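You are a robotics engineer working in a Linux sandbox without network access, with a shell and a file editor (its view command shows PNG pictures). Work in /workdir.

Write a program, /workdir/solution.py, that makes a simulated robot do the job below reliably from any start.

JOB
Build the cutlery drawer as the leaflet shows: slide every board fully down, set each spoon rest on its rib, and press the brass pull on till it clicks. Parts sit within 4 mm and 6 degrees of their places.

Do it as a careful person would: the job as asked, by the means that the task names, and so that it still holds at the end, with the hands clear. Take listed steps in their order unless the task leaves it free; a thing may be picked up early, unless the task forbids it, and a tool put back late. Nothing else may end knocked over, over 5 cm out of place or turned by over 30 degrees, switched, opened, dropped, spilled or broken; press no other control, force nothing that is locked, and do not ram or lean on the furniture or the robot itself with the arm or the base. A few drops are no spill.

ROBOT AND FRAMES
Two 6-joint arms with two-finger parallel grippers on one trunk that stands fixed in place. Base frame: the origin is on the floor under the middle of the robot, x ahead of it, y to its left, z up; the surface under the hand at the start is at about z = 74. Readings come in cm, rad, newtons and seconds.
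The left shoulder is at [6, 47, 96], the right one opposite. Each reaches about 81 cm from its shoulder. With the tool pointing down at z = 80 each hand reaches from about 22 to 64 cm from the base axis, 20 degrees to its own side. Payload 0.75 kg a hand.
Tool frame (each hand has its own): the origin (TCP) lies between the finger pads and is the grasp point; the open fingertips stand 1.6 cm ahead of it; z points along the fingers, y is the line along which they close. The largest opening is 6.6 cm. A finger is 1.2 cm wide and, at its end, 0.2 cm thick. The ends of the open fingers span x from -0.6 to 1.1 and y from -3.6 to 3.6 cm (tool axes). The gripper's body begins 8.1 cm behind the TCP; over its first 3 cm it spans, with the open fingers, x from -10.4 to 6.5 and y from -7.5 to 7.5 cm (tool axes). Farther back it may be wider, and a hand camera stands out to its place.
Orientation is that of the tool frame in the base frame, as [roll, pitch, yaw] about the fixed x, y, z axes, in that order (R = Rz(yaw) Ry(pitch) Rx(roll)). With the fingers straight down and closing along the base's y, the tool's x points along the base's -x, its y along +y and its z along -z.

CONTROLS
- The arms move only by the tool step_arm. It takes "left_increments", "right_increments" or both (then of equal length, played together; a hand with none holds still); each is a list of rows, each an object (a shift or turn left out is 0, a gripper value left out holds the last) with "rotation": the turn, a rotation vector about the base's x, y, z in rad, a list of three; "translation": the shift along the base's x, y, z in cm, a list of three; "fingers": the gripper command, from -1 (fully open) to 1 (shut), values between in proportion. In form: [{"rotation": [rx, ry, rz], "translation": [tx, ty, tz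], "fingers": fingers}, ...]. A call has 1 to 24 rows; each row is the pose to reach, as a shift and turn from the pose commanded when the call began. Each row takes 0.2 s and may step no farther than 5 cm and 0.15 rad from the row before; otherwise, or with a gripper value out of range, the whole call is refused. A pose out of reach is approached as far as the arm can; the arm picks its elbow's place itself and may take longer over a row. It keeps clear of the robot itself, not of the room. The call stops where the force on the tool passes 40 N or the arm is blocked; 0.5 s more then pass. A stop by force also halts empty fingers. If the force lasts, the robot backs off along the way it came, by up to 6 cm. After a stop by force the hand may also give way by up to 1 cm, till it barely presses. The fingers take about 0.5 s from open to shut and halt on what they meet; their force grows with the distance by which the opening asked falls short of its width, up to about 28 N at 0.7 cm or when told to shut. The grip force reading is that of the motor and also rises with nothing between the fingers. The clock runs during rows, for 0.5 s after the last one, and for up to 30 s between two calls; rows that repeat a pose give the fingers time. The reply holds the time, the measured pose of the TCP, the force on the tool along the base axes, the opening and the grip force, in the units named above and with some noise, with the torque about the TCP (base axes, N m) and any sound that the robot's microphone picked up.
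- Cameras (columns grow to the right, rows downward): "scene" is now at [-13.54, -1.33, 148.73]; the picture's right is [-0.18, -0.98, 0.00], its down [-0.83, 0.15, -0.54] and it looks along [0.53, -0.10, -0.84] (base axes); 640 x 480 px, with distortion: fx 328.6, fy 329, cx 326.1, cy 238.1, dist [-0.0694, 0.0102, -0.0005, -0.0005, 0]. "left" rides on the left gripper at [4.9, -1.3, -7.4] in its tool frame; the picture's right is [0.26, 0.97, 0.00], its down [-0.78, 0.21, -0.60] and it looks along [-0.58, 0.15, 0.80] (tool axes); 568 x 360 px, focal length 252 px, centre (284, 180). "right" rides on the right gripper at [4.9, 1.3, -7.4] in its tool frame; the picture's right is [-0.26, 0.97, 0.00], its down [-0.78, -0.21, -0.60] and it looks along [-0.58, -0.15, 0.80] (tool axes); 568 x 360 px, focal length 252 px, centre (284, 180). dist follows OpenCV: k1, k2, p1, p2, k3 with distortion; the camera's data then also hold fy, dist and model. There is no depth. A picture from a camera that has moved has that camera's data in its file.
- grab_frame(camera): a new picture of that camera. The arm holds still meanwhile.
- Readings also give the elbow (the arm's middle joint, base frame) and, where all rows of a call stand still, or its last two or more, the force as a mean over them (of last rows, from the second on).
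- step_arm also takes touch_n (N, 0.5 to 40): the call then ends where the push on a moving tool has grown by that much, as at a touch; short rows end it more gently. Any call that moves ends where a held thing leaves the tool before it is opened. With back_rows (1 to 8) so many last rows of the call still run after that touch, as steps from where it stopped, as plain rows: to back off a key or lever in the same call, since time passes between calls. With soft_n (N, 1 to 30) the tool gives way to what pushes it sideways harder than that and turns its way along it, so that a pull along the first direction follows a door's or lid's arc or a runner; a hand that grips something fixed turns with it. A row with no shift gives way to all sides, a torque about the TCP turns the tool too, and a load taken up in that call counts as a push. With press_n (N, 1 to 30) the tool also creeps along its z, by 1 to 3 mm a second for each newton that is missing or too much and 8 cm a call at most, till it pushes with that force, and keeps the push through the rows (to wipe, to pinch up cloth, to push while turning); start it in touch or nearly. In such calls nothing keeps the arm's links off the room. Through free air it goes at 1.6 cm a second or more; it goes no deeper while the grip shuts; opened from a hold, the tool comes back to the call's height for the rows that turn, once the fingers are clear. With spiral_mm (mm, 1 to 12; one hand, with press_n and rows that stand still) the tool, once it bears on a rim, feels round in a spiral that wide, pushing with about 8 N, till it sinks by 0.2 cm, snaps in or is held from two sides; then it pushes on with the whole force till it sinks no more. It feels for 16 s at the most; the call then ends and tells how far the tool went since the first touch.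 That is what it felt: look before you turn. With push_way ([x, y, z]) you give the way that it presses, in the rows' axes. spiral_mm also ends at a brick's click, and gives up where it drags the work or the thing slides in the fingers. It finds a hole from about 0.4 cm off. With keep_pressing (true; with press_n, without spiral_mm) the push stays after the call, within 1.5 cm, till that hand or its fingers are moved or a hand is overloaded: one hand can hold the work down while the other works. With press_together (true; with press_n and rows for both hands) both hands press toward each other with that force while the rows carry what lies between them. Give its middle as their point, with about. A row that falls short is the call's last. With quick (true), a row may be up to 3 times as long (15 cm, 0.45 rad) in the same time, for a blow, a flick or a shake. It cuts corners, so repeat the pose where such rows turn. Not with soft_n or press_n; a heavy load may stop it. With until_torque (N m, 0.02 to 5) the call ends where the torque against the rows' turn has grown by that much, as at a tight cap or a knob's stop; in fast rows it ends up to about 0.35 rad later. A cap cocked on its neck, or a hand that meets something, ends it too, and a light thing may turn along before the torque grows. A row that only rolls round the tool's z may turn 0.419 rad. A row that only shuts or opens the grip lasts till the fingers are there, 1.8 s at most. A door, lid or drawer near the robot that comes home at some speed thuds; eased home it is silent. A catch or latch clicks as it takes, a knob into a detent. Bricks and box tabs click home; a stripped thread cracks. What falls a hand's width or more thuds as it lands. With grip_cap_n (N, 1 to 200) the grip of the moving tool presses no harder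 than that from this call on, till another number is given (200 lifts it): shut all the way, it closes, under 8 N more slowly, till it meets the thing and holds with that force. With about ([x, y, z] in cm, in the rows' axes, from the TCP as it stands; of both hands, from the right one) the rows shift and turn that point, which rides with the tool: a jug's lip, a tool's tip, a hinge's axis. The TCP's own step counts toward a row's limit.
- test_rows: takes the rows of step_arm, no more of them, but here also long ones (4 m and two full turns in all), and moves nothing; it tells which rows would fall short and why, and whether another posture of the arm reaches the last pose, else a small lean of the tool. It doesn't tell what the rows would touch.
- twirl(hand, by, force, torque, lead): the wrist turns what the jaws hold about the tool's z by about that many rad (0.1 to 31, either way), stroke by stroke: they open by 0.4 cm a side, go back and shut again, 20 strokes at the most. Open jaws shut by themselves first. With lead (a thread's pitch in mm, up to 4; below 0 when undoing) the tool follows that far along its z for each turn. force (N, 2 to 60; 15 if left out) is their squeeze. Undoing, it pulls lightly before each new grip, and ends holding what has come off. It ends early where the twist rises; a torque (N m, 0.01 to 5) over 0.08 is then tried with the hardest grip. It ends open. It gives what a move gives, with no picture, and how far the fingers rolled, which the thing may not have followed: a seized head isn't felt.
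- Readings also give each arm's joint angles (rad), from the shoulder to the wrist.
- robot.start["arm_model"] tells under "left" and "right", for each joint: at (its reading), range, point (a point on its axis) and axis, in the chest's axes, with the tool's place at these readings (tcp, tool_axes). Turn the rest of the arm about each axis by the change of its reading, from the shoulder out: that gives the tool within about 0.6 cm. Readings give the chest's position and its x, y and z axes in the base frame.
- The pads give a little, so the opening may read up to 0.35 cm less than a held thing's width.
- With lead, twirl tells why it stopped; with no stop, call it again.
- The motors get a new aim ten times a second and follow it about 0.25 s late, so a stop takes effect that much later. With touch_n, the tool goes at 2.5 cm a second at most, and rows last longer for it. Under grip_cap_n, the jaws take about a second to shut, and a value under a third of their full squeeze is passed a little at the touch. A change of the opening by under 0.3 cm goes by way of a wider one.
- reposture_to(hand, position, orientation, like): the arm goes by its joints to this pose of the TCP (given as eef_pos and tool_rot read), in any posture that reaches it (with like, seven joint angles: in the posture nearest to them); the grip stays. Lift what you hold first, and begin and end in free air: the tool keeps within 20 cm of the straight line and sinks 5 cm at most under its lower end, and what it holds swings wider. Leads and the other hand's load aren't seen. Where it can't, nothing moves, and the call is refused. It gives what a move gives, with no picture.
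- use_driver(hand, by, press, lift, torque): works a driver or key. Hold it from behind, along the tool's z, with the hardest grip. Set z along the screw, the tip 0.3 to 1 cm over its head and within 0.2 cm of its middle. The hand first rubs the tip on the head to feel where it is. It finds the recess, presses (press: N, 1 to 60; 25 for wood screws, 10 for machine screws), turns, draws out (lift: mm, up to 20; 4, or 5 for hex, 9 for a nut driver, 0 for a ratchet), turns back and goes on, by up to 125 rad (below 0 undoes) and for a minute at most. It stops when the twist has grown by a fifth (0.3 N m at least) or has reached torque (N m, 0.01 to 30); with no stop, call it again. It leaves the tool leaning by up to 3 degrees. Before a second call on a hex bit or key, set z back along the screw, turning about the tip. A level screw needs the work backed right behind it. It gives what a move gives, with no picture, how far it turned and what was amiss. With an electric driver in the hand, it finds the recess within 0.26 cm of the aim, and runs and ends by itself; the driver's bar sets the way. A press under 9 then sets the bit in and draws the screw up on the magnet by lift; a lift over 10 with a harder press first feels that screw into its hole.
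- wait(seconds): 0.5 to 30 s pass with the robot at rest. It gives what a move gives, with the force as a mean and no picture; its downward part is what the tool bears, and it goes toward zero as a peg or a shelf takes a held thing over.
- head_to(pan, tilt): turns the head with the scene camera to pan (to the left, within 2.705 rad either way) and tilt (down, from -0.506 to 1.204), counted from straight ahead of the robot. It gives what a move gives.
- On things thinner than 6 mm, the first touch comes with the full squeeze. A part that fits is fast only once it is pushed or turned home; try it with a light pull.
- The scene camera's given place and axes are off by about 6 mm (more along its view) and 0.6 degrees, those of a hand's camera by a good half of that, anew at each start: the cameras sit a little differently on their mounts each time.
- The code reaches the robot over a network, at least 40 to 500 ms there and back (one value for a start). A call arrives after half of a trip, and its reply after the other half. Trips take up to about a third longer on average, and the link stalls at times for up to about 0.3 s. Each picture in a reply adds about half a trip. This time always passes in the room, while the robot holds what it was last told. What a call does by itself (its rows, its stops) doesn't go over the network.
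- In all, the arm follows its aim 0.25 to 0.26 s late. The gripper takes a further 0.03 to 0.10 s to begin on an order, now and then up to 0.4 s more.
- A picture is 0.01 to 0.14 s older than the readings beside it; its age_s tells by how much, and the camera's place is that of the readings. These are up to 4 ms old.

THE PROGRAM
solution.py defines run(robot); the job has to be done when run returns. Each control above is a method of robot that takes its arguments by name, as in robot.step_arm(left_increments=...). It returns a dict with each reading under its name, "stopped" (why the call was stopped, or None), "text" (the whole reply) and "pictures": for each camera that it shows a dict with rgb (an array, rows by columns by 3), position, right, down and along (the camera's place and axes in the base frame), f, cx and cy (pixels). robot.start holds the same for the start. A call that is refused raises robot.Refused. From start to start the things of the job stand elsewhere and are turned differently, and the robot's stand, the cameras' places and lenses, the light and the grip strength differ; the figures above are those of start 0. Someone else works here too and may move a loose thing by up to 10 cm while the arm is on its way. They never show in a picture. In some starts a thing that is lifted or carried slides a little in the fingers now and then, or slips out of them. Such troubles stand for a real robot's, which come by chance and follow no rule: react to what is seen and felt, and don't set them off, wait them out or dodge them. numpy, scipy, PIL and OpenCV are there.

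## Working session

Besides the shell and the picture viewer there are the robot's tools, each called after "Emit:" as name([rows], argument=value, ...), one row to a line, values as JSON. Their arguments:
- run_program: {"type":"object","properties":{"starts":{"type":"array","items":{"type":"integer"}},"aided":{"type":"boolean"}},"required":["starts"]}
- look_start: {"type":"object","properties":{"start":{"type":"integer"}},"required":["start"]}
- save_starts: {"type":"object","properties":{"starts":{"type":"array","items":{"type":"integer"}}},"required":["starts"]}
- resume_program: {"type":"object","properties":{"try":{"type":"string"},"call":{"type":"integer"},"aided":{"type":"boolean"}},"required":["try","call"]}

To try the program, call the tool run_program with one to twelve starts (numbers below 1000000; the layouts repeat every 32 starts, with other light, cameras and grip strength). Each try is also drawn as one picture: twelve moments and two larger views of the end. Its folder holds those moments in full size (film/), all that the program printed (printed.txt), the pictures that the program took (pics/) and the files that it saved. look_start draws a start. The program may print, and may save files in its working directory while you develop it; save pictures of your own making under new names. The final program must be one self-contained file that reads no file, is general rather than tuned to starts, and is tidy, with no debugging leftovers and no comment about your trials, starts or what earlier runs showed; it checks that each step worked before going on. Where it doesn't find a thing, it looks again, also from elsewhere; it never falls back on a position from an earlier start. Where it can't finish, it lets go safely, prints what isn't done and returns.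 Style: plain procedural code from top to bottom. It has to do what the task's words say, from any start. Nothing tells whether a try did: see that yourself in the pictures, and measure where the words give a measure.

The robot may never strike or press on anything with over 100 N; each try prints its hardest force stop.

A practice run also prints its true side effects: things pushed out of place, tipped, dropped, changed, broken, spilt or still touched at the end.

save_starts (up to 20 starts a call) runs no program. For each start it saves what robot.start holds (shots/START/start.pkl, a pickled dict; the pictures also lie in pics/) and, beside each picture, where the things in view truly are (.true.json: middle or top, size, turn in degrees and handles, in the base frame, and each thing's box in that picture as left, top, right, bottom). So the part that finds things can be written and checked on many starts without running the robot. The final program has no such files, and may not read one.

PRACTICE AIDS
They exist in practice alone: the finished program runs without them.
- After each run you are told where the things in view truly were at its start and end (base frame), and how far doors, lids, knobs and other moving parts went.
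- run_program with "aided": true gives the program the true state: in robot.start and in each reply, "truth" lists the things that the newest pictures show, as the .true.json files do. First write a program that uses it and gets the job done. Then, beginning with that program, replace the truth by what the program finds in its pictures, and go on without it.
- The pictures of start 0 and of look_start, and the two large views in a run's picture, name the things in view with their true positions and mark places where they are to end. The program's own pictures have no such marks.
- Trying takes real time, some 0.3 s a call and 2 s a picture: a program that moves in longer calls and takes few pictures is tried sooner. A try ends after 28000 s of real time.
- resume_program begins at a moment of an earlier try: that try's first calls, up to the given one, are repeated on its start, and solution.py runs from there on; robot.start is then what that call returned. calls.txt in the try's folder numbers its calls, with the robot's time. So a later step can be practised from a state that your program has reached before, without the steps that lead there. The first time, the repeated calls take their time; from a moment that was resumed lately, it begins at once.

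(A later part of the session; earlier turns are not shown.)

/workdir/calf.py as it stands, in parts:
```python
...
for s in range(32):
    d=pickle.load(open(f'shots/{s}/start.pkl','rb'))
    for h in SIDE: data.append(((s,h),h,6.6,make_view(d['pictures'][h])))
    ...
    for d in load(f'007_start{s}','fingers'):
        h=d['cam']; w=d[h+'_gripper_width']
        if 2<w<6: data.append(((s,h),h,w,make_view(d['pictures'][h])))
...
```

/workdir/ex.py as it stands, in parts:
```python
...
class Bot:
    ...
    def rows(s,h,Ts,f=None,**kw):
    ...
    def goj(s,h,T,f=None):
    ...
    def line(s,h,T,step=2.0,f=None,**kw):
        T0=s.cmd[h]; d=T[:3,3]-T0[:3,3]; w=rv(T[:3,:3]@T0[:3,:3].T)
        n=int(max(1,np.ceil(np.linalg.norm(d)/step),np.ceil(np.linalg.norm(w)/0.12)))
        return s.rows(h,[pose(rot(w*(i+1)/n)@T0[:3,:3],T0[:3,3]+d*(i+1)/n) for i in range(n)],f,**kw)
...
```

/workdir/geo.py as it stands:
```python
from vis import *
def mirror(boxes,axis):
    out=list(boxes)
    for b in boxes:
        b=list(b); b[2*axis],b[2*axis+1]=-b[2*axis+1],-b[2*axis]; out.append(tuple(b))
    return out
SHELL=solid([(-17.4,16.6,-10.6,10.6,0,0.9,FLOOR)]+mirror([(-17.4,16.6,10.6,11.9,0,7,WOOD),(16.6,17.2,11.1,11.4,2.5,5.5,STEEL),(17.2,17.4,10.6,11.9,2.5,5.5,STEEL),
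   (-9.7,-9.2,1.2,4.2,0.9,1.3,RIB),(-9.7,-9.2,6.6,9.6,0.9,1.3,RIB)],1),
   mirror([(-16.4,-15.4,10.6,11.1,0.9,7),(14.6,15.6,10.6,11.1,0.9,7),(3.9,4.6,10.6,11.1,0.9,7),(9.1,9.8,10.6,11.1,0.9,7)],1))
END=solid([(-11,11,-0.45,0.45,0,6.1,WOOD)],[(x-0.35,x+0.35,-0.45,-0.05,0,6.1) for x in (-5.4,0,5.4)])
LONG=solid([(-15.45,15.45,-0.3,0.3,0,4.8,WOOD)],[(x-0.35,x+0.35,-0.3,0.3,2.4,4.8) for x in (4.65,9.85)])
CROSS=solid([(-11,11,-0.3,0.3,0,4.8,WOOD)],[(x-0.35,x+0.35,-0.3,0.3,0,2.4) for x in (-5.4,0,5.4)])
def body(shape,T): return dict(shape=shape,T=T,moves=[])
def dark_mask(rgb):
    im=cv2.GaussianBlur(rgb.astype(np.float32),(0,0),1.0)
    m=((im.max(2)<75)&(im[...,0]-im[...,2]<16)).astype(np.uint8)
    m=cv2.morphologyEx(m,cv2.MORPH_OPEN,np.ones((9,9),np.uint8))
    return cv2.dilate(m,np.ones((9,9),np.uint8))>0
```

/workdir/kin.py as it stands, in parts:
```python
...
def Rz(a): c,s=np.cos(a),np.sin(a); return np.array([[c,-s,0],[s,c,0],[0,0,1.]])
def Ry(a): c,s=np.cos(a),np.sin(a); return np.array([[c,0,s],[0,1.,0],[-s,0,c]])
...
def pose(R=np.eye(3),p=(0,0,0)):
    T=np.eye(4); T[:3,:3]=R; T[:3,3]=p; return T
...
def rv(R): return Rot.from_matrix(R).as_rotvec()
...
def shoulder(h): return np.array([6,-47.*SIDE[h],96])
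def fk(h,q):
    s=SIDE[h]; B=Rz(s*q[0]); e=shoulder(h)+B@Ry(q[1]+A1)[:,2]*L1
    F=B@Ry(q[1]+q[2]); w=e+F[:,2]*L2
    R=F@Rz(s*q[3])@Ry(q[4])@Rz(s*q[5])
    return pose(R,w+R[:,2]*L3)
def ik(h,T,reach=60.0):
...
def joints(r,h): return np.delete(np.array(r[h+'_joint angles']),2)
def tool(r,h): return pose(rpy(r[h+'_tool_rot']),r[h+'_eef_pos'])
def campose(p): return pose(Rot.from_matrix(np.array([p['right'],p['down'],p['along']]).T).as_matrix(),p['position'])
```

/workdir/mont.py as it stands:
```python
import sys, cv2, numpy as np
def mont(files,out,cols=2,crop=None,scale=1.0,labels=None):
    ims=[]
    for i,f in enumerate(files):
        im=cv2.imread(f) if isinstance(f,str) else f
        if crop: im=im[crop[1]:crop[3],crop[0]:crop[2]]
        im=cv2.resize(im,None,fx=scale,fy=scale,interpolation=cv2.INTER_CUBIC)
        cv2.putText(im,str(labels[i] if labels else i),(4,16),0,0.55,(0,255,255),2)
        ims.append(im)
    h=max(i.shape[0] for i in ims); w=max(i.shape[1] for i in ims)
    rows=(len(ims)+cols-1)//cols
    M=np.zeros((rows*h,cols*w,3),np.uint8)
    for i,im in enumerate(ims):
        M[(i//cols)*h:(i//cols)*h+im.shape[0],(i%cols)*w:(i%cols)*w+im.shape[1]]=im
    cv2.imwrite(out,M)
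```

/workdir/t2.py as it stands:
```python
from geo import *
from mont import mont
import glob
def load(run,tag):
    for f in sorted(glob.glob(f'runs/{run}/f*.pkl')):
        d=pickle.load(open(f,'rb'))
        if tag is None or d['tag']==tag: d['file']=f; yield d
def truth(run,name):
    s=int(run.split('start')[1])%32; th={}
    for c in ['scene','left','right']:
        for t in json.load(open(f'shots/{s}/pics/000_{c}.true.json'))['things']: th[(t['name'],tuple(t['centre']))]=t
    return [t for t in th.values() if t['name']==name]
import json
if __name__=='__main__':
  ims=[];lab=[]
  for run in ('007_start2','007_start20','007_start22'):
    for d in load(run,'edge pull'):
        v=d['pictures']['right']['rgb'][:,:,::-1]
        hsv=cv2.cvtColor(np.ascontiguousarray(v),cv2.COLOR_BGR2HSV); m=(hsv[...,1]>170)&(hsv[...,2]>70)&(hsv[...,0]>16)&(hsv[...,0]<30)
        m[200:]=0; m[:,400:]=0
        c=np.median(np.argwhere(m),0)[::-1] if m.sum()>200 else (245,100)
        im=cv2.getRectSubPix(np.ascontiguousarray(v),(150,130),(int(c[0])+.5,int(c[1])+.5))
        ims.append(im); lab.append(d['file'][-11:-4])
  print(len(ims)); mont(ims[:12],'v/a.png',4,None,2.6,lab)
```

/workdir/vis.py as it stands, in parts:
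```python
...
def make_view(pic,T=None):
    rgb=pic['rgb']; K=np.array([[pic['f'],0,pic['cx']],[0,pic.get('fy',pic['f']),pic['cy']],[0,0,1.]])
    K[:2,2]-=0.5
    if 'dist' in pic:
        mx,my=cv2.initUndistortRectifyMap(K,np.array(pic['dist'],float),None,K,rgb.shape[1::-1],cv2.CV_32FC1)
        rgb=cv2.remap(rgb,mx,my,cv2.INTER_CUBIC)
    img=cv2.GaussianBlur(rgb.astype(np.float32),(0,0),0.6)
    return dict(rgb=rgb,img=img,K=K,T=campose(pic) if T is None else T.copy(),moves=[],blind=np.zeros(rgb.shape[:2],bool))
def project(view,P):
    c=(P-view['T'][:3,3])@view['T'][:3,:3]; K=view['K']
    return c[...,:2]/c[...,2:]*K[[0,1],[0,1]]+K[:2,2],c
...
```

```bash
cd /workdir && cat > t6.py <<'E'
from t2 import *
def things(s):
    th={}
    for c in ['scene','left','right']:
        for t in json.load(open(f'shots/{s}/pics/000_{c}.true.json'))['things']: th[(t['name'],tuple(t['centre']))]=t
    return list(th.values())
# target: shell xy, direction of free plane, max offset, max tilt, tcp z
TG={'endB':((-15.94,0),1,2.7,25,80.3),'endF':((15.34,0),1,2.7,25,80.3),'long':[((-.3,y),0,7,25,79) for y in(-5.46,5.46)],
    'cross':[((x,0),1,2.73,25,79) for x in(3.93,9.45)],'rest':[((-9.35,y),1,0,8,77.3) for y in(-8.25,8.25)],'front':((18.2,0),1,4,25,82),'pull':((19.2,0),1,0,30,83.3)}
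def need(h,c,yaw,k):
    L=TG[k] if isinstance(TG[k],list) else [TG[k]]; R=Rz(yaw)[:2,:2]; out=0
    for p,ax,off,tilt,z in L:
        P=c+R@p; d=R[:,ax]; best=99
        for s in np.linspace(-1,1,5):
            a=np.radians(tilt)*s; w=np.r_[P+d*(off*s+20*np.sin(a)),z+20*np.cos(a)+5]; best=min(best,np.linalg.norm(w-shoulder(h)))
        out=max(out,best)
    return out
def corners(c,yaw,size,n=8):
    u=np.linspace(-.5,.5,n); P=np.array([(a*size[0],b*size[1]) for a in u for b in u]); return c[:2]+P@Rz(yaw)[:2,:2].T
for s in range(32):
    T=things(s); sh=[t for t in T if t['name']=='drawer shell'][0]; c=np.array(sh['centre'][:2]); yaw=np.radians(sh['yaw'])
    x=[t for t in T if t['name']=='long divider'][0]['centre'][0]
    racks=[corners(np.array([x,28.95]),0,(15.4,20)),corners(np.array([x+3,-34.55]),0,(13.4,12.8)),corners(np.array([25.5,-33]),0,(5,7))]
    def obst(names): return np.vstack(racks+[corners(np.array(t['centre']),np.radians(t['yaw']),t['size'],12) for t in T if t['name'] in names]+[corners(np.array(t['centre']),np.radians(t['yaw']),(42,19) if t['size'][0]>30 or 1 else 0,12) for t in T if 'leaflet' in t['name']])
    O=obst(('spoon rest','edge pull','drawer front','cross divider','long divider'))
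    R=Rz(yaw)[:2,:2]
    def free(c2,m=0.8):
        l=np.abs((O-c2)@R); return not((l[:,0]<17.4+m)&(l[:,1]<11.9+m)).any() and corners(c2,yaw,(34.8,23.8),2)[:,0].min()>18.5
    C=[c+R@[a,b] for a in np.arange(-30,31,1.) for b in np.arange(-30,31,1.)]; C=[c2 for c2 in C if -20<c2[1]<12 and c2[0]<60 and free(c2) and all(free(c+(c2-c)*t,0) for t in(.25,.5,.75))]+[c]
    f1=lambda c2:max(need('left',c2,yaw,k) for k in('endB','long')); f2=lambda c2:max(need('right',c2,yaw,k) for k in('cross','rest','front','pull'))
    c1=min(C,key=f1); c2=min(C,key=f2)
    st=lambda h,c,ks:' '.join(f'{need(h,c,yaw,k):.0f}' for k in ks)
    print(s,c,round(sh['yaw']),'| L eB,eF,long',st('left',c,('endB','endF','long')),'R',st('right',c,('endB','endF','long')),'->',c1.round(),st('left',c1,('endB','endF','long')),'| R cr,rest,fr,pull',st('right',c,('cross','rest','front','pull')),'->',c2.round(),st('right',c2,('cross','rest','front','pull')),'L',st('left',c2,('cross','rest','front','pull')))
E
python t6.py
```

```text
0 [37.2 -4.5] 90 | L eB,eF,long 71 42 52 R 34 62 46 -> [31.  0.] 64 35 44 | R cr,rest,fr,pull 56 50 64 66 -> [ 42. -10.] 54 51 61 63 L 59 78 46 47
1 [40.8  1. ] 92 | L eB,eF,long 67 39 51 R 41 67 52 -> [32. -0.] 66 36 45 | R cr,rest,fr,pull 62 57 70 72 -> [31. -9.] 49 43 57 59 L 55 73 41 41
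2 [41.5 -4.3] -92 | L eB,eF,long 44 71 55 R 64 37 49 -> [32.  0.] 35 64 45 | R cr,rest,fr,pull 46 67 35 36 -> [31. -9.] 38 57 25 26 L 67 57 75 77
3 [35.9 -2.8] -94 | L eB,eF,long 39 67 51 R 64 35 45 -> [32.  0.] 35 63 46 | R cr,rest,fr,pull 45 64 33 33 -> [32. -9.] 39 58 26 27 L 66 57 75 76
4 [44.8 -2.1] -94 | L eB,eF,long 44 69 57 R 68 41 53 -> [32. -0.] 35 64 46 | R cr,rest,fr,pull 50 70 38 39 -> [41. -9.] 43 63 31 32 L 69 63 77 79
5 [47.  -2.7] -88 | L eB,eF,long 46 73 57 R 67 42 56 -> [40.  0.] 39 67 50 | R cr,rest,fr,pull 50 71 40 41 -> [40. -9.] 41 62 31 32 L 70 61 78 80
6 [40.8  2.2] -172 | L eB,eF,long 59 41 57 R 66 42 56 -> [38.  4.] 55 38 54 | R cr,rest,fr,pull 50 71 40 42 -> [38. -1.] 46 67 36 38 L 47 68 41 44
7 [34.8 -0.8] -100 | L eB,eF,long 37 63 50 R 67 37 44 -> [34. -1.] 37 63 49 | R cr,rest,fr,pull 48 65 34 34 -> [33. -4.] 45 62 31 31 L 60 55 68 70
8 [51.3 -5. ] 90 | L eB,eF,long 76 51 63 R 44 67 57 -> [31.  0.] 65 35 45 | R cr,rest,fr,pull 62 61 69 71 -> [ 31. -11.] 48 41 56 58 L 56 74 43 43
9 [42.6 -2.9] -115 | L eB,eF,long 46 63 62 R 72 41 45 -> [37. -4.] 42 62 58 | R cr,rest,fr,pull 52 68 38 38 -> [37. -6.] 47 62 34 33 L 59 62 66 68
10 [50.8 -0.3] -88 | L eB,eF,long 46 72 59 R 71 47 60 -> [32.  0.] 35 65 44 | R cr,rest,fr,pull 55 75 44 46 -> [ 31. -10.] 36 56 24 25 L 69 57 77 79
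11 [41.4 -7. ] 19 | L eB,eF,long 52 61 68 R 35 64 45 -> [39.  2.] 43 54 59 | R cr,rest,fr,pull 58 49 67 68 -> [ 40. -11.] 55 45 63 65 L 59 71 62 65
12 [45.7 -9.8] -84 | L eB,eF,long 51 80 60 R 59 37 52 -> [42. -0.] 40 69 51 | R cr,rest,fr,pull 44 65 35 37 -> [43. -9.] 42 63 33 35 L 72 62 80 82
13 [44.  -3.1] -94 | L eB,eF,long 44 70 57 R 67 40 51 -> [32. -0.] 35 64 46 | R cr,rest,fr,pull 49 69 37 38 -> [32. -8.] 39 58 26 27 L 66 56 74 76
14 [37.2 -2.6] -95 | L eB,eF,long 40 67 52 R 65 36 46 -> [32. -0.] 35 63 46 | R cr,rest,fr,pull 46 65 34 34 -> [32. -4.] 43 61 30 30 L 62 54 70 72
15 [42.5  4.5] -2 | L eB,eF,long 38 62 52 R 46 65 62 -> [37.  6.] 34 56 49 | R cr,rest,fr,pull 61 64 67 69 -> [36.  3.] 55 60 61 64 L 53 54 60 62
16 [55.1 -2. ] -81 | L eB,eF,long 50 78 62 R 69 50 65 -> [34. -1.] 38 68 45 | R cr,rest,fr,pull 56 77 48 50 -> [33. -3.] 42 62 31 32 L 64 51 73 74
17 [44.2 -4.1] 103 | L eB,eF,long 76 46 54 R 40 61 56 -> [34. -1.] 70 39 45 | R cr,rest,fr,pull 56 58 63 65 -> [35. -8.] 48 48 56 58 L 57 73 43 43
18 [40.3 -3.5] -95 | L eB,eF,long 42 69 55 R 66 37 48 -> [33.  0.] 35 63 46 | R cr,rest,fr,pull 47 66 35 35 -> [32. -7.] 40 59 28 28 L 64 56 72 74
19 [52.8 -2.2] 124 | L eB,eF,long 83 52 55 R 53 59 70 -> [38. -2.] 75 45 45 | R cr,rest,fr,pull 57 70 60 62 -> [41. -8.] 46 57 50 53 L 62 75 48 47
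20 [41.4 -2.5] -1 | L eB,eF,long 43 64 58 R 39 61 54 -> [37.  6.] 34 56 49 | R cr,rest,fr,pull 56 57 63 65 -> [ 36. -14.] 45 44 53 55 L 65 70 70 72
21 [46.1 -2.1] -96 | L eB,eF,long 45 69 58 R 69 42 53 -> [32.  0.] 35 63 46 | R cr,rest,fr,pull 51 71 39 40 -> [33. -3.] 45 63 32 32 L 60 53 68 70
22 [36.6 -2. ] -97 | L eB,eF,long 39 66 51 R 66 37 45 -> [33.  0.] 35 62 47 | R cr,rest,fr,pull 47 66 34 34 -> [33. -4.] 44 62 31 31 L 61 54 69 71
23 [36.4 -2.6] -99 | L eB,eF,long 40 66 52 R 66 36 44 -> [34. -0.] 36 63 49 | R cr,rest,fr,pull 47 65 33 34 -> [33. -8.] 40 59 27 28 L 65 58 73 75
24 [40.  -0.1] 6 | L eB,eF,long 42 60 58 R 40 63 54 -> [37.  5.] 37 55 52 | R cr,rest,fr,pull 58 57 65 67 -> [ 37. -14.] 48 43 56 58 L 64 72 68 71
25 [43.6  2.7] -173 | L eB,eF,long 61 42 57 R 69 44 58 -> [37.  4.] 55 38 53 | R cr,rest,fr,pull 52 73 42 43 -> [38. -1.] 46 67 36 38 L 46 67 41 43
26 [42.2  7. ] 180 | L eB,eF,long 60 36 50 R 68 48 63 -> [36.  6.] 55 34 49 | R cr,rest,fr,pull 54 75 46 48 -> [36.  4.] 48 69 41 44 L 42 63 34 36
27 [50.2 -3.8] -92 | L eB,eF,long 49 74 62 R 69 44 57 -> [31.  1.] 34 63 44 | R cr,rest,fr,pull 52 73 41 43 -> [31. -4.] 42 61 29 30 L 62 53 71 72
28 [46.  -2.6] -88 | L eB,eF,long 45 72 56 R 67 42 55 -> [32. -0.] 35 65 44 | R cr,rest,fr,pull 50 71 39 41 -> [31. -9.] 37 57 25 26 L 68 56 76 78
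29 [40.8 -7. ] 113 | L eB,eF,long 80 49 51 R 38 54 54 -> [38. -3.] 75 44 46 | R cr,rest,fr,pull 49 55 55 58 -> [37. -8.] 47 52 53 56 L 59 73 45 44
30 [42.2 -5.5] -180 | L eB,eF,long 67 47 62 R 61 38 52 -> [36.  6.] 56 35 50 | R cr,rest,fr,pull 45 66 35 37 -> [36. -7.] 40 61 32 34 L 50 71 44 46
31 [45.4 -2.4] 172 | L eB,eF,long 70 45 58 R 63 43 58 -> [37.  6.] 59 34 48 | R cr,rest,fr,pull 48 70 41 43 -> [38. -4.] 42 63 36 38 L 50 71 41 43
```

```bash
cd /workdir && rm -f v/a.png && cat > t7.py <<'E'
from t2 import *
def top(v,s=5,z=74):
    x,y=np.meshgrid(np.arange(95,5,-1/s),np.arange(60,-80,-1/s),indexing='ij'); P=np.dstack([x,y,x*0+z])
    uv=project(v,P)[0].astype(np.float32); im=cv2.remap(v['rgb'][:,:,::-1],uv[...,0],uv[...,1],cv2.INTER_CUBIC)
    for k in range(10,100,10): cv2.line(im,(0,(95-k)*s),(12,(95-k)*s),(0,255,255)); cv2.putText(im,str(k),(14,(95-k)*s+4),0,.4,(0,255,255))
    for k in range(-70,60,10): cv2.putText(im,str(k),((60-k)*s-8,445),0,.4,(0,255,255))
    return im
if __name__=='__main__':
    ims=[top(make_view(pickle.load(open('runs/011_start1/f000.pkl','rb'))['pictures']['scene']))]
    for s in (8,25,16): ims.append(top(make_view(pickle.load(open(f'shots/{s}/start.pkl','rb'))['pictures']['scene'])))
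    mont(ims,'v/a.png',2,None,1,[1,8,25,16])
E
python t7.py
```

```text
(no output)
```

View /workdir/v/a.png

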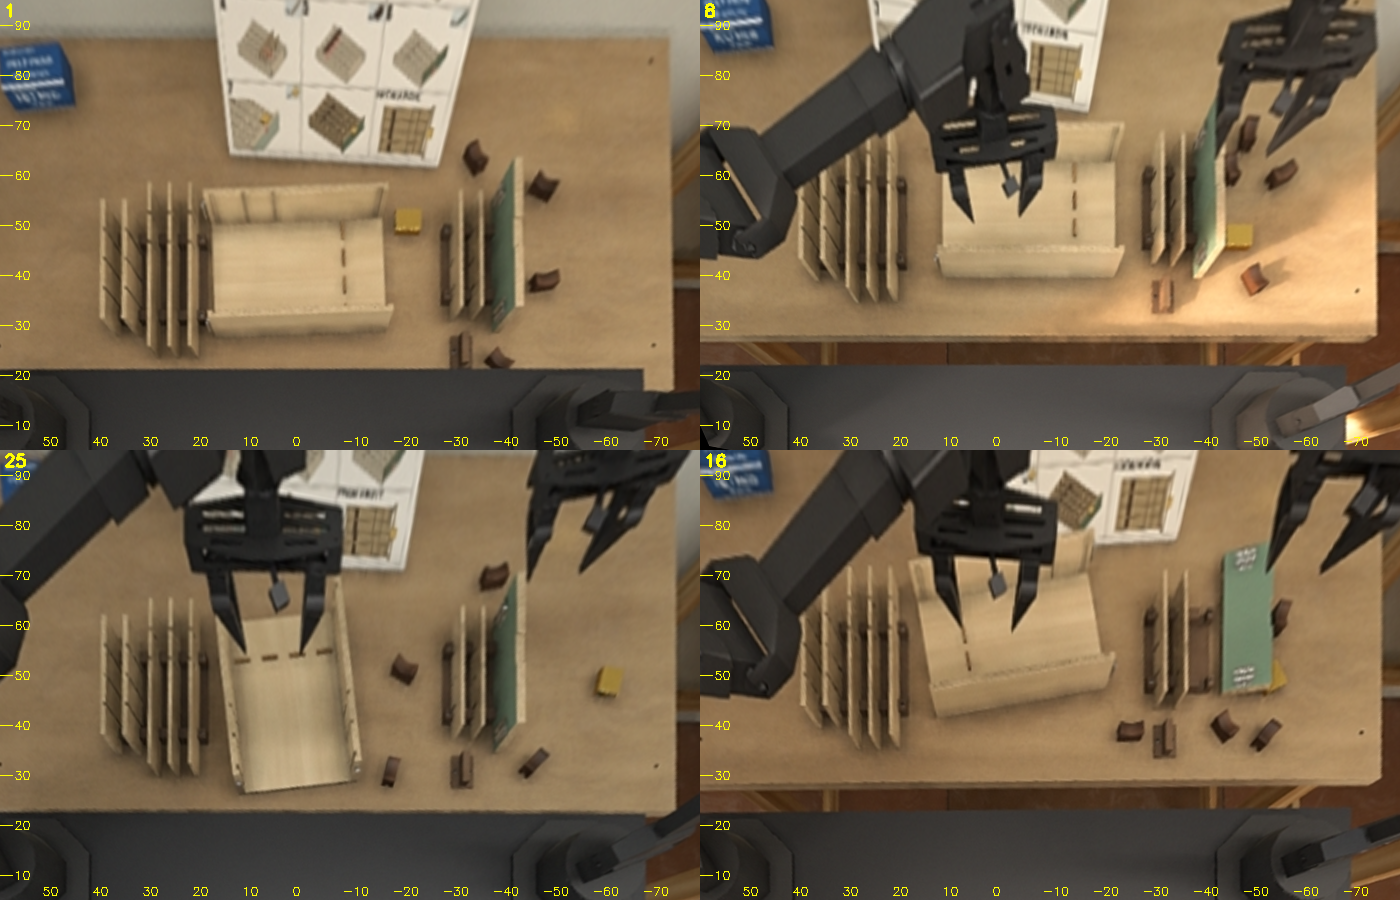

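```bash
cd /workdir && cat > t8.py <<'E'
from t2 import *
from scipy import ndimage
def things(s):
    th={}
    for c in ['scene','left','right']:
        for t in json.load(open(f'shots/{s}/pics/000_{c}.true.json'))['things']: th[(t['name'],tuple(t['centre']))]=t
    return list(th.values())
TG={'endB':[((-15.94,0),1,2.7,25,80.3)],'endF':[((15.34,0),1,2.7,25,80.3)],'long':[((-.3,y),0,7,25,79) for y in(-5.46,5.46)],
    'cross':[((x,0),1,2.73,25,79) for x in(3.93,9.45)],'rest':[((-9.35,y),1,0,15,77.3) for y in(-8.25,8.25)],'front':[((18.2,0),1,4,25,82)],'pull':[((19.2,0),1,0,30,83.3)]}
X,Y,A=np.meshgrid(np.arange(28,62,1.),np.arange(-20,12,1.),np.radians(np.arange(-360,361,5.)),indexing='ij'); ca,sa=np.cos(A),np.sin(A)
def need(h,k):
    out=0*X
    for p,ax,off,tilt,z in TG[k]:
        best=99+0*X
        for s in np.linspace(-1,1,5):
            a=np.radians(tilt)*s; l=np.array(p,float); l[ax]+=off*s+20*np.sin(a); S=shoulder(h)
            best=np.minimum(best,np.sqrt((X+ca*l[0]-sa*l[1]-S[0])**2+(Y+sa*l[0]+ca*l[1]-S[1])**2+(z+20*np.cos(a)+5-96)**2))
        out=np.maximum(out,best)
    return out
N={k:need('left' if k in('endB','endF','long') else 'right',k) for k in TG}
def corners(c,yaw,size,n=8):
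    u=np.linspace(-.5,.5,n); P=np.array([(a*size[0],b*size[1]) for a in u for b in u if max(abs(a),abs(b))>.49]); return c[:2]+P@Rz(yaw)[:2,:2].T
def blocked(O,m):
    b=np.zeros(X.shape,bool)
    for o in O: b|=(np.abs(ca*(o[0]-X)+sa*(o[1]-Y))<17.4+m)&(np.abs(-sa*(o[0]-X)+ca*(o[1]-Y))<11.9+m)
    return b
for s in range(32):
    T=things(s); sh=[t for t in T if t['name']=='drawer shell'][0]; c=np.array(sh['centre'][:2]); yaw=np.radians(sh['yaw'])
    x=[t for t in T if t['name']=='long divider'][0]['centre'][0]; edge=x-22
    box=lambda names,n=10:[corners(np.array(t['centre']),np.radians(t['yaw']),t['size'],n) for t in T if t['name'] in names]
    fixed=[corners(np.array([x,28.95]),0,(15.4,20)),corners(np.array([x+3,-34.55]),0,(13.4,12.8)),corners(np.array([x-14,-33]),0,(7,4.4),4)]+box(('drawer front','cross divider','long divider'),14)+[corners(np.array(t['centre']),np.radians(t['yaw']),(42,13.2),24) for t in T if 'leaflet' in t['name']]
    b0=blocked(np.vstack(fixed),0.5)|(X-17.4*np.abs(ca)-11.9*np.abs(sa)<18.5)|(X<edge+8); b1=b0|blocked(np.vstack(box(('spoon rest','edge pull'),4)),0.5)
    d=(X-c[0])**2+(Y-c[1])**2+((A-yaw)*15)**2; out=f'{s} {c} {sh["yaw"]:.0f}'
    for b in (b1,b0):
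        lab=ndimage.label(~b,np.ones((3,3,3)))[0]; i=np.argmin(np.where(b,1e9,d)); ok=lab==lab.flat[i]
        out+=f' | yaw {np.degrees(A[ok].min()):.0f}..{np.degrees(A[ok].max()):.0f}'
        for ks in (('endB','endF','long'),('cross','rest','front','pull')):
            m=np.max([N[k] for k in ks],0); j=np.argmin(np.where(ok,m+0.002*d,999))
            out+=f' [{m.flat[j]:.0f}@{X.flat[j]:.0f},{Y.flat[j]:.0f},{np.degrees(A.flat[j]):.0f}]'
    print(out)
E
python t8.py; python - <<'E'
from t8 import *
E
```

```text
0 [37.2 -4.5] 90 | yaw -360..360 [54@38,4,10] [52@40,-10,-25] | yaw -360..360 [54@38,4,10] [52@40,-10,-25]
1 [40.8  1. ] 92 | yaw -30..130 [54@38,4,10] [56@39,-4,125] | yaw -360..360 [54@38,4,10] [52@40,-10,-25]
2 [41.5 -4.3] -92 | yaw -360..360 [55@38,4,-170] [52@40,-10,-25] | yaw -360..360 [55@38,4,-170] [52@40,-10,-25]
3 [35.9 -2.8] -94 | yaw -360..360 [55@38,4,-170] [54@31,-10,-90] | yaw -360..360 [55@38,4,-170] [52@40,-10,-25]
4 [44.8 -2.1] -94 | yaw -360..360 [55@38,4,-170] [52@40,-10,-25] | yaw -360..360 [55@38,4,-170] [52@40,-10,-25]
5 [47.  -2.7] -88 | yaw -360..360 [54@38,4,10] [55@43,-9,-30] | yaw -360..360 [54@38,4,10] [52@40,-10,-25]
6 [40.8  2.2] -172 | yaw -360..360 [55@38,4,-170] [57@39,-2,-20] | yaw -360..360 [55@38,4,-170] [53@36,-15,-180]
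7 [34.8 -0.8] -100 | yaw -360..360 [55@38,4,-170] [52@40,-10,-25] | yaw -360..360 [55@38,4,-170] [52@40,-10,-25]
8 [51.3 -5. ] 90 | yaw -360..360 [55@37,5,5] [52@39,-10,120] | yaw -360..360 [55@37,5,5] [52@39,-10,120]
9 [42.6 -2.9] -115 | yaw -360..360 [55@38,4,-170] [52@40,-10,-25] | yaw -360..360 [55@38,4,-170] [52@40,-10,-25]
10 [50.8 -0.3] -88 | yaw -360..360 [54@38,4,10] [52@40,-10,-25] | yaw -360..360 [54@38,4,10] [52@40,-10,-25]
11 [41.4 -7. ] 19 | yaw -360..360 [54@38,4,10] [52@40,-10,-25] | yaw -360..360 [54@38,4,10] [52@40,-10,-25]
12 [45.7 -9.8] -84 | yaw -360..360 [54@38,4,10] [53@40,-8,-25] | yaw -360..360 [54@38,4,10] [52@40,-10,-25]
13 [44.  -3.1] -94 | yaw -360..360 [55@38,4,-170] [52@40,-10,-25] | yaw -360..360 [55@38,4,-170] [52@40,-10,-25]
14 [37.2 -2.6] -95 | yaw -360..360 [55@38,4,-170] [52@40,-10,-25] | yaw -360..360 [55@38,4,-170] [52@40,-10,-25]
15 [42.5  4.5] -2 | yaw -65..65 [55@37,5,5] [61@39,3,-15] | yaw -360..360 [54@38,4,10] [52@40,-10,-25]
16 [55.1 -2. ] -81 | yaw -360..360 [55@37,5,5] [52@40,-9,-25] | yaw -360..360 [55@37,5,5] [52@40,-9,-25]
17 [44.2 -4.1] 103 | yaw -360..360 [54@38,4,10] [53@36,-15,180] | yaw -360..360 [54@38,4,10] [53@36,-15,180]
18 [40.3 -3.5] -95 | yaw -360..360 [55@38,4,-170] [52@40,-10,-25] | yaw -360..360 [55@38,4,-170] [52@40,-10,-25]
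19 [52.8 -2.2] 124 | yaw -360..360 [55@37,5,185] [54@40,-8,125] | yaw -360..360 [55@37,5,185] [52@39,-10,120]
20 [41.4 -2.5] -1 | yaw -360..360 [54@38,4,10] [52@40,-10,-25] | yaw -360..360 [54@38,4,10] [52@40,-10,-25]
21 [46.1 -2.1] -96 | yaw -360..360 [55@38,4,-170] [54@41,-8,-25] | yaw -360..360 [55@38,4,-170] [52@40,-10,-25]
22 [36.6 -2. ] -97 | yaw -360..360 [55@38,4,-170] [52@40,-9,-25] | yaw -360..360 [55@38,4,-170] [52@40,-10,-25]
23 [36.4 -2.6] -99 | yaw -140..-50 [60@38,-3,-120] [54@31,-10,-90] | yaw -140..-50 [60@38,-3,-120] [54@31,-10,-90]
24 [40.  -0.1] 6 | yaw -360..360 [54@38,4,10] [52@40,-10,-25] | yaw -360..360 [54@38,4,10] [52@40,-10,-25]
25 [43.6  2.7] -173 | yaw -260..-85 [55@37,5,-175] [57@39,-3,-235] | yaw -360..360 [55@37,5,-175] [53@36,-15,-180]
26 [42.2  7. ] 180 | yaw 145..240 [55@37,5,185] [67@36,4,180] | yaw -360..360 [55@38,4,190] [53@36,-15,180]
27 [50.2 -3.8] -92 | yaw -360..360 [55@37,5,5] [52@40,-9,-25] | yaw -360..360 [55@37,5,5] [52@40,-9,-25]
28 [46.  -2.6] -88 | yaw -360..360 [54@38,4,10] [52@40,-10,-25] | yaw -360..360 [54@38,4,10] [52@40,-10,-25]
29 [40.8 -7. ] 113 | yaw -360..360 [55@38,4,190] [53@36,-15,180] | yaw -360..360 [55@38,4,190] [53@36,-15,180]
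30 [42.2 -5.5] -180 | yaw -240..-65 [55@38,4,-170] [58@41,-3,-235] | yaw -360..360 [55@38,4,-170] [53@36,-15,-180]
31 [45.4 -2.4] 172 | yaw -360..360 [55@37,5,185] [56@39,-4,125] | yaw -360..360 [55@37,5,185] [53@36,-15,180]
0 [37.2 -4.5] 90 | yaw -360..360 [54@38,4,10] [52@40,-10,-25] | yaw -360..360 [54@38,4,10] [52@40,-10,-25]
1 [40.8  1. ] 92 | yaw -30..130 [54@38,4,10] [56@39,-4,125] | yaw -360..360 [54@38,4,10] [52@40,-10,-25]
2 [41.5 -4.3] -92 | yaw -360..360 [55@38,4,-170] [52@40,-10,-25] | yaw -360..360 [55@38,4,-170] [52@40,-10,-25]
3 [35.9 -2.8] -94 | yaw -360..360 [55@38,4,-170] [54@31,-10,-90] | yaw -360..360 [55@38,4,-170] [52@40,-10,-25]
4 [44.8 -2.1] -94 | yaw -360..360 [55@38,4,-170] [52@40,-10,-25] | yaw -360..360 [55@38,4,-170] [52@40,-10,-25]
5 [47.  -2.7] -88 | yaw -360..360 [54@38,4,10] [55@43,-9,-30] | yaw -360..360 [54@38,4,10] [52@40,-10,-25]
6 [40.8  2.2] -172 | yaw -360..360 [55@38,4,-170] [57@39,-2,-20] | yaw -360..360 [55@38,4,-170] [53@36,-15,-180]
7 [34.8 -0.8] -100 | yaw -360..360 [55@38,4,-170] [52@40,-10,-25] | yaw -360..360 [55@38,4,-170] [52@40,-10,-25]
8 [51.3 -5. ] 90 | yaw -360..360 [55@37,5,5] [52@39,-10,120] | yaw -360..360 [55@37,5,5] [52@39,-10,120]
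9 [42.6 -2.9] -115 | yaw -360..360 [55@38,4,-170] [52@40,-10,-25] | yaw -360..360 [55@38,4,-170] [52@40,-10,-25]
10 [50.8 -0.3] -88 | yaw -360..360 [54@38,4,10] [52@40,-10,-25] | yaw -360..360 [54@38,4,10] [52@40,-10,-25]
11 [41.4 -7. ] 19 | yaw -360..360 [54@38,4,10] [52@40,-10,-25] | yaw -360..360 [54@38,4,10] [52@40,-10,-25]
12 [45.7 -9.8] -84 | yaw -360..360 [54@38,4,10] [53@40,-8,-25] | yaw -360..360 [54@38,4,10] [52@40,-10,-25]
13 [44.  -3.1] -94 | yaw -360..360 [55@38,4,-170] [52@40,-10,-25] | yaw -360..360 [55@38,4,-170] [52@40,-10,-25]
14 [37.2 -2.6] -95 | yaw -360..360 [55@38,4,-170] [52@40,-10,-25] | yaw -360..360 [55@38,4,-170] [52@40,-10,-25]
15 [42.5  4.5] -2 | yaw -65..65 [55@37,5,5] [61@39,3,-15] | yaw -360..360 [54@38,4,10] [52@40,-10,-25]
16 [55.1 -2. ] -81 | yaw -360..360 [55@37,5,5] [52@40,-9,-25] | yaw -360..360 [55@37,5,5] [52@40,-9,-25]
17 [44.2 -4.1] 103 | yaw -360..360 [54@38,4,10] [53@36,-15,180] | yaw -360..360 [54@38,4,10] [53@36,-15,180]
18 [40.3 -3.5] -95 | yaw -360..360 [55@38,4,-170] [52@40,-10,-25] | yaw -360..360 [55@38,4,-170] [52@40,-10,-25]
19 [52.8 -2.2] 124 | yaw -360..360 [55@37,5,185] [54@40,-8,125] | yaw -360..360 [55@37,5,185] [52@39,-10,120]
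20 [41.4 -2.5] -1 | yaw -360..360 [54@38,4,10] [52@40,-10,-25] | yaw -360..360 [54@38,4,10] [52@40,-10,-25]
21 [46.1 -2.1] -96 | yaw -360..360 [55@38,4,-170] [54@41,-8,-25] | yaw -360..360 [55@38,4,-170] [52@40,-10,-25]
22 [36.6 -2. ] -97 | yaw -360..360 [55@38,4,-170] [52@40,-9,-25] | yaw -360..360 [55@38,4,-170] [52@40,-10,-25]
23 [36.4 -2.6] -99 | yaw -140..-50 [60@38,-3,-120] [54@31,-10,-90] | yaw -140..-50 [60@38,-3,-120] [54@31,-10,-90]
24 [40.  -0.1] 6 | yaw -360..360 [54@38,4,10] [52@40,-10,-25] | yaw -360..360 [54@38,4,10] [52@40,-10,-25]
25 [43.6  2.7] -173 | yaw -260..-85 [55@37,5,-175] [57@39,-3,-235] | yaw -360..360 [55@37,5,-175] [53@36,-15,-180]
26 [42.2  7. ] 180 | yaw 145..240 [55@37,5,185] [67@36,4,180] | yaw -360..360 [55@38,4,190] [53@36,-15,180]
27 [50.2 -3.8] -92 | yaw -360..360 [55@37,5,5] [52@40,-9,-25] | yaw -360..360 [55@37,5,5] [52@40,-9,-25]
28 [46.  -2.6] -88 | yaw -360..360 [54@38,4,10] [52@40,-10,-25] | yaw -360..360 [54@38,4,10] [52@40,-10,-25]
29 [40.8 -7. ] 113 | yaw -360..360 [55@38,4,190] [53@36,-15,180] | yaw -360..360 [55@38,4,190] [53@36,-15,180]
30 [42.2 -5.5] -180 | yaw -240..-65 [55@38,4,-170] [58@41,-3,-235] | yaw -360..360 [55@38,4,-170] [53@36,-15,-180]
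31 [45.4 -2.4] 172 | yaw -360..360 [55@37,5,185] [56@39,-4,125] | yaw -360..360 [55@37,5,185] [53@36,-15,180]
```

```bash
cd /workdir
cat > solution.py <<'E'
import sys; sys.path.insert(0,'/workdir')
from ex import *
def run(robot):
    b=Bot(robot); h='right'; park=np.array([-0.1,-0.3,1.7,0,1.5,0]); b.goj('left',fk('left',park))
    def shell():
        tr=robot.grab_frame(camera='scene')['truth']; tr=tr['things'] if isinstance(tr,dict) else tr
        t=[t for t in tr if t['name']=='drawer shell'][0]; return pose(Rz(np.radians(t['yaw'])),t['centre'][:2]+[74])
    S=shell(); G=pose(Ry(np.pi),[0,-11.3,6.3])
    b.goj(h,S@pose(np.eye(3),[0,0,8])@G,-1); b.line(h,S@G); b.rows(h,[S@G]*4,1)
    def rep(tag,Sw):
        T=shell(); H=tool(b.r,h); print(tag,'shell-want',(T[:2,3]-Sw[:2,3]).round(1),round(np.degrees(rv(T[:3,:3]@Sw[:3,:3].T)[2])),'hand',(H[:3,3]-b.cmd[h][:3,3]).round(1),np.degrees(rv(H[:3,:3]@b.cmd[h][:3,:3].T)).round(1),b.r[h+'_gripper_width'],b.r[h+'_force'],b.r[h+'_moment'][2])
    rep('grip',S); cur=np.zeros(3)
    at=lambda c:pose(np.eye(3),[c[0],c[1],0])@S@pose(Rz(np.radians(c[2])))
    for goal in ([0,-4,0],[4,-4,0],[-1,-4,0],[-1,-4,-25],[-1,-4,25],[-1,2,25],[-1,-4,0]):
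        goal=np.array(goal,float); n=int(max(np.abs(goal-cur)/[.8,.8,3]))+1
        b.rows(h,[at(cur+(goal-cur)*(i+1)/n)@G for i in range(n)]); cur=goal; rep(goal,at(cur))
    b.rows(h,[b.cmd[h]]*4,-1); T=b.cmd[h].copy(); T[2,3]+=9; b.line(h,T)
    T=pose(Ry(np.pi),[40,-7,89]); b.line(h,T.copy(),f=1); T[2,3]=78.5; b.line(h,T.copy())
    for k in range(9):
        T[2,3]-=0.5; r=b.line(h,T.copy()); print('z',T[2,3],r[h+'_eef_pos'],r[h+'_force'])
    T[2,3]=90; b.line(h,T.copy())
E
```

```text
(no output)
```

Emit:
run_program(starts=[20], aided=true)

```text
start 20: the program ran to its end; ended at 45 s after 34 calls; force stops 0; side effects: none; picture: runs/012_start20/film.png
truly, at the start (base frame, cm): drawer shell middle [41.4, -2.5, 77.5], turned -1.0 degrees; grooved end board middle [39.5, 36.5, 77.6], turned -90.0 degrees; grooved end board middle [39.5, 32.5, 77.6], turned -90.0 degrees; long divider middle [39.5, 28.5, 77.0], turned 0.0 degrees; long divider middle [39.5, 24.7, 77.0], turned 0.0 degrees; long divider middle [39.5, 20.9, 77.0], turned 0.0 degrees; cross divider middle [42.5, -30.0, 77.0], turned -90.0 degrees; cross divider middle [42.5, -33.8, 77.0], turned -90.0 degrees; spoon rest middle [36.8, -61.6, 75.3], turned -46.0 degrees; spoon rest middle [44.2, -51.1, 75.3], turned 154.0 degrees; spoon rest middle [64.0, -24.8, 75.3], turned -165.0 degrees; spoon rest middle [60.9, -46.5, 75.3], turned -142.0 degrees; drawer front middle [42.5, -38.5, 78.8], turned -90.0 degrees; edge pull middle [37.3, -54.4, 74.8], turned -118.0 degrees
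truly, at the end (base frame, cm): drawer shell middle [38.6, -6.1, 77.5], turned 6.0 degrees; grooved end board middle [39.5, 36.5, 77.6], turned -90.0 degrees; grooved end board middle [39.5, 32.5, 77.6], turned -90.0 degrees; long divider middle [39.5, 28.5, 77.0], turned 0.0 degrees; long divider middle [39.5, 24.7, 77.0], turned 0.0 degrees; long divider middle [39.5, 20.9, 77.0], turned 0.0 degrees; cross divider middle [42.5, -30.0, 77.0], turned -90.0 degrees; cross divider middle [42.5, -33.8, 77.0], turned -90.0 degrees; spoon rest middle [36.8, -61.6, 75.3], turned -46.0 degrees; spoon rest middle [44.2, -51.1, 75.3], turned 154.0 degrees; spoon rest middle [64.0, -24.8, 75.3], turned -165.0 degrees; spoon rest middle [60.9, -46.5, 75.3], turned -142.0 degrees; drawer front middle [42.5, -38.5, 78.8], turned -90.0 degrees; edge pull middle [37.3, -54.4, 74.8], turned -118.0 degrees; drawer leaflet middle [74.0, 2.6, 87.3], turned -99.0 degrees
grip shell-want [-0.1 -0.2] 0 hand [ 0.1 -0.2  0.2] [-0.2 -0.8 -0.1] 1.23 [1.7, 2.5, 5.1] -0.07
[ 0. -4.  0.] shell-want [-1.1  1.3] 3 hand [-0.5  1.3  0.2] [ 0.7 -1.1  0.6] 1.19 [6.8, 12.7, 2.6] -0.24
[ 4. -4.  0.] shell-want [-2.5  0.7] 5 hand [-1.4  0.8  0.2] [-0.2  0.2  1.6] 1.2 [-15.1, -6.6, 7.2] 0.14
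[-1. -4.  0.] shell-want [ 0.8 -0.7] 1 hand [ 1.  -0.7  0.2] [ 0.2 -1.1 -1.2] 1.19 [13.8, 6.2, 1.4] -0.08
[ -1.  -4. -25.] shell-want [-2.   0.4] 15 hand [ 0.8 -0.6  0. ] [-0.9 -0.8  0.5] 1.46 [9.8, 4.4, 2.4] 0.48
[-1. -4. 25.] shell-want [2.3 0.5] -16 hand [-0.5 -0.2  0. ] [ 0.1  0.3 -1.7] 1.6 [-12.3, -7.2, 5.7] -0.66
[-1.  2. 25.] shell-want [ 1.7 -1.4] -6 hand [ 0.8 -1.7 -0. ] [-0.3 -0.4 -1.9] 1.3 [-9.6, -14.4, 4.4] -0.19
[-1. -4.  0.] shell-want [-1.8  0.4] 7 hand [-0.1  0.5 -0.1] [-0.1 -0.8  1.5] 1.24 [8.2, 10.1, -0.7] 0.38
z 78.0 [40.18, -7.2, 78.14] [1.2, 0.5, 3.7]
z 77.5 [40.17, -7.19, 77.67] [2.8, 1.2, 3.0]
z 77.0 [40.17, -7.17, 77.16] [2.7, 1.9, 2.8]
z 76.5 [40.14, -7.21, 76.68] [2.6, 1.2, 2.6]
z 76.0 [40.14, -7.21, 76.53] [0.5, 0.5, 8.5]
z 75.5 [40.16, -7.19, 76.52] [-2.3, -3.6, 13.9]
z 75.0 [40.18, -7.19, 76.52] [-7.9, -9.9, 21.0]
z 74.5 [40.19, -7.18, 76.51] [-14.2, -16.6, 27.9]
z 74.0 [40.19, -7.18, 76.5] [-14.1, -15.8, 31.5]
```

```bash
cd /workdir
cat > solution.py <<'E'
import sys; sys.path.insert(0,'/workdir')
from ex import *
def run(robot):
    b=Bot(robot); park=np.array([-0.1,-0.3,1.7,0,1.5,0]); rng=np.random.default_rng(0); log=[]
    for h,p in (('left',[35,5,90]),('right',[45,-15,90])):
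        T=pose(Ry(np.pi),p); b.goj(h,T,1); q0=ik(h,T)
        for k in range(70):
            q=q0+rng.uniform(-1,1,6)*[14,26,20,14,14,16]*0.001; r=b.rows(h,[fk(h,q)]*(1 if k%2 else 2))
            log.append((h,q,ik(h,tool(r,h),60.58),r[h+'_force'],r[h+'_moment'],k%2))
        b.goj(h,fk(h,park))
    pickle.dump(log,open('log.pkl','wb'))
E
```

```text
(no output)
```

Emit:
run_program(starts=[20,5], aided=true)

```text
start 20: the program ran to its end; ended at 139 s after 144 calls; force stops 0; side effects: none; picture: runs/013_start20/film.png
truly, at the start (base frame, cm): drawer shell middle [41.4, -2.5, 77.5], turned -1.0 degrees; grooved end board middle [39.5, 36.5, 77.6], turned -90.0 degrees; grooved end board middle [39.5, 32.5, 77.6], turned -90.0 degrees; long divider middle [39.5, 28.5, 77.0], turned 0.0 degrees; long divider middle [39.5, 24.7, 77.0], turned 0.0 degrees; long divider middle [39.5, 20.9, 77.0], turned 0.0 degrees; cross divider middle [42.5, -30.0, 77.0], turned -90.0 degrees; cross divider middle [42.5, -33.8, 77.0], turned -90.0 degrees; spoon rest middle [36.8, -61.6, 75.3], turned -46.0 degrees; spoon rest middle [44.2, -51.1, 75.3], turned 154.0 degrees; spoon rest middle [64.0, -24.8, 75.3], turned -165.0 degrees; spoon rest middle [60.9, -46.5, 75.3], turned -142.0 degrees; drawer front middle [42.5, -38.5, 78.8], turned -90.0 degrees; edge pull middle [37.3, -54.4, 74.8], turned -118.0 degrees
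truly, at the end (base frame, cm): drawer shell middle [41.4, -2.5, 77.5], turned -1.0 degrees; grooved end board middle [39.5, 36.5, 77.6], turned -90.0 degrees; grooved end board middle [39.5, 32.5, 77.6], turned -90.0 degrees; long divider middle [39.5, 28.5, 77.0], turned 0.0 degrees; long divider middle [39.5, 24.7, 77.0], turned 0.0 degrees; long divider middle [39.5, 20.9, 77.0], turned 0.0 degrees; cross divider middle [42.5, -30.0, 77.0], turned -90.0 degrees; cross divider middle [42.5, -33.8, 77.0], turned -90.0 degrees; spoon rest middle [36.8, -61.6, 75.3], turned -46.0 degrees; spoon rest middle [44.2, -51.1, 75.3], turned 154.0 degrees; spoon rest middle [64.0, -24.8, 75.3], turned -165.0 degrees; spoon rest middle [60.9, -46.5, 75.3], turned -142.0 degrees; drawer front middle [42.5, -38.5, 78.8], turned -90.0 degrees; edge pull middle [37.3, -54.4, 74.8], turned -118.0 degrees

start 5: the program ran to its end; ended at 144 s after 144 calls; force stops 0; side effects: none; picture: runs/013_start5/film.png
truly, at the start (base frame, cm): drawer shell middle [47.0, -2.7, 77.5], turned -88.0 degrees; grooved end board middle [39.5, 36.5, 77.6], turned -90.0 degrees; grooved end board middle [39.5, 32.5, 77.6], turned -90.0 degrees; long divider middle [39.5, 28.5, 77.0], turned 0.0 degrees; long divider middle [39.5, 24.7, 77.0], turned 0.0 degrees; long divider middle [39.5, 20.9, 77.0], turned 0.0 degrees; cross divider middle [42.5, -30.0, 77.0], turned -90.0 degrees; cross divider middle [42.5, -33.8, 77.0], turned -90.0 degrees; spoon rest middle [28.8, -42.2, 75.3], turned 178.0 degrees; spoon rest middle [40.8, -45.5, 75.3], turned -9.0 degrees; spoon rest middle [47.0, -59.2, 75.3], turned -96.0 degrees; spoon rest middle [47.0, -43.7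, 75.3], turned 28.0 degrees; drawer front middle [56.5, -43.0, 78.2], turned -179.0 degrees; edge pull middle [24.6, -16.2, 74.8], turned 169.0 degrees; drawer leaflet middle [73.8, -9.3, 87.3], turned -94.0 degrees
truly, at the end (base frame, cm): drawer shell middle [47.0, -2.7, 77.5], turned -88.0 degrees; grooved end board middle [39.5, 36.5, 77.6], turned -90.0 degrees; grooved end board middle [39.5, 32.5, 77.6], turned -90.0 degrees; long divider middle [39.5, 28.5, 77.0], turned 0.0 degrees; long divider middle [39.5, 24.7, 77.0], turned 0.0 degrees; long divider middle [39.5, 20.9, 77.0], turned 0.0 degrees; cross divider middle [42.5, -30.0, 77.0], turned -90.0 degrees; cross divider middle [42.5, -33.8, 77.0], turned -90.0 degrees; spoon rest middle [28.8, -42.2, 75.3], turned 178.0 degrees; spoon rest middle [40.8, -45.5, 75.3], turned -9.0 degrees; spoon rest middle [47.0, -59.2, 75.3], turned -96.0 degrees; spoon rest middle [47.0, -43.7, 75.3], turned 28.0 degrees; drawer front middle [56.5, -43.0, 78.2], turned -179.0 degrees; edge pull middle [24.6, -16.2, 74.8], turned 169.0 degrees
```

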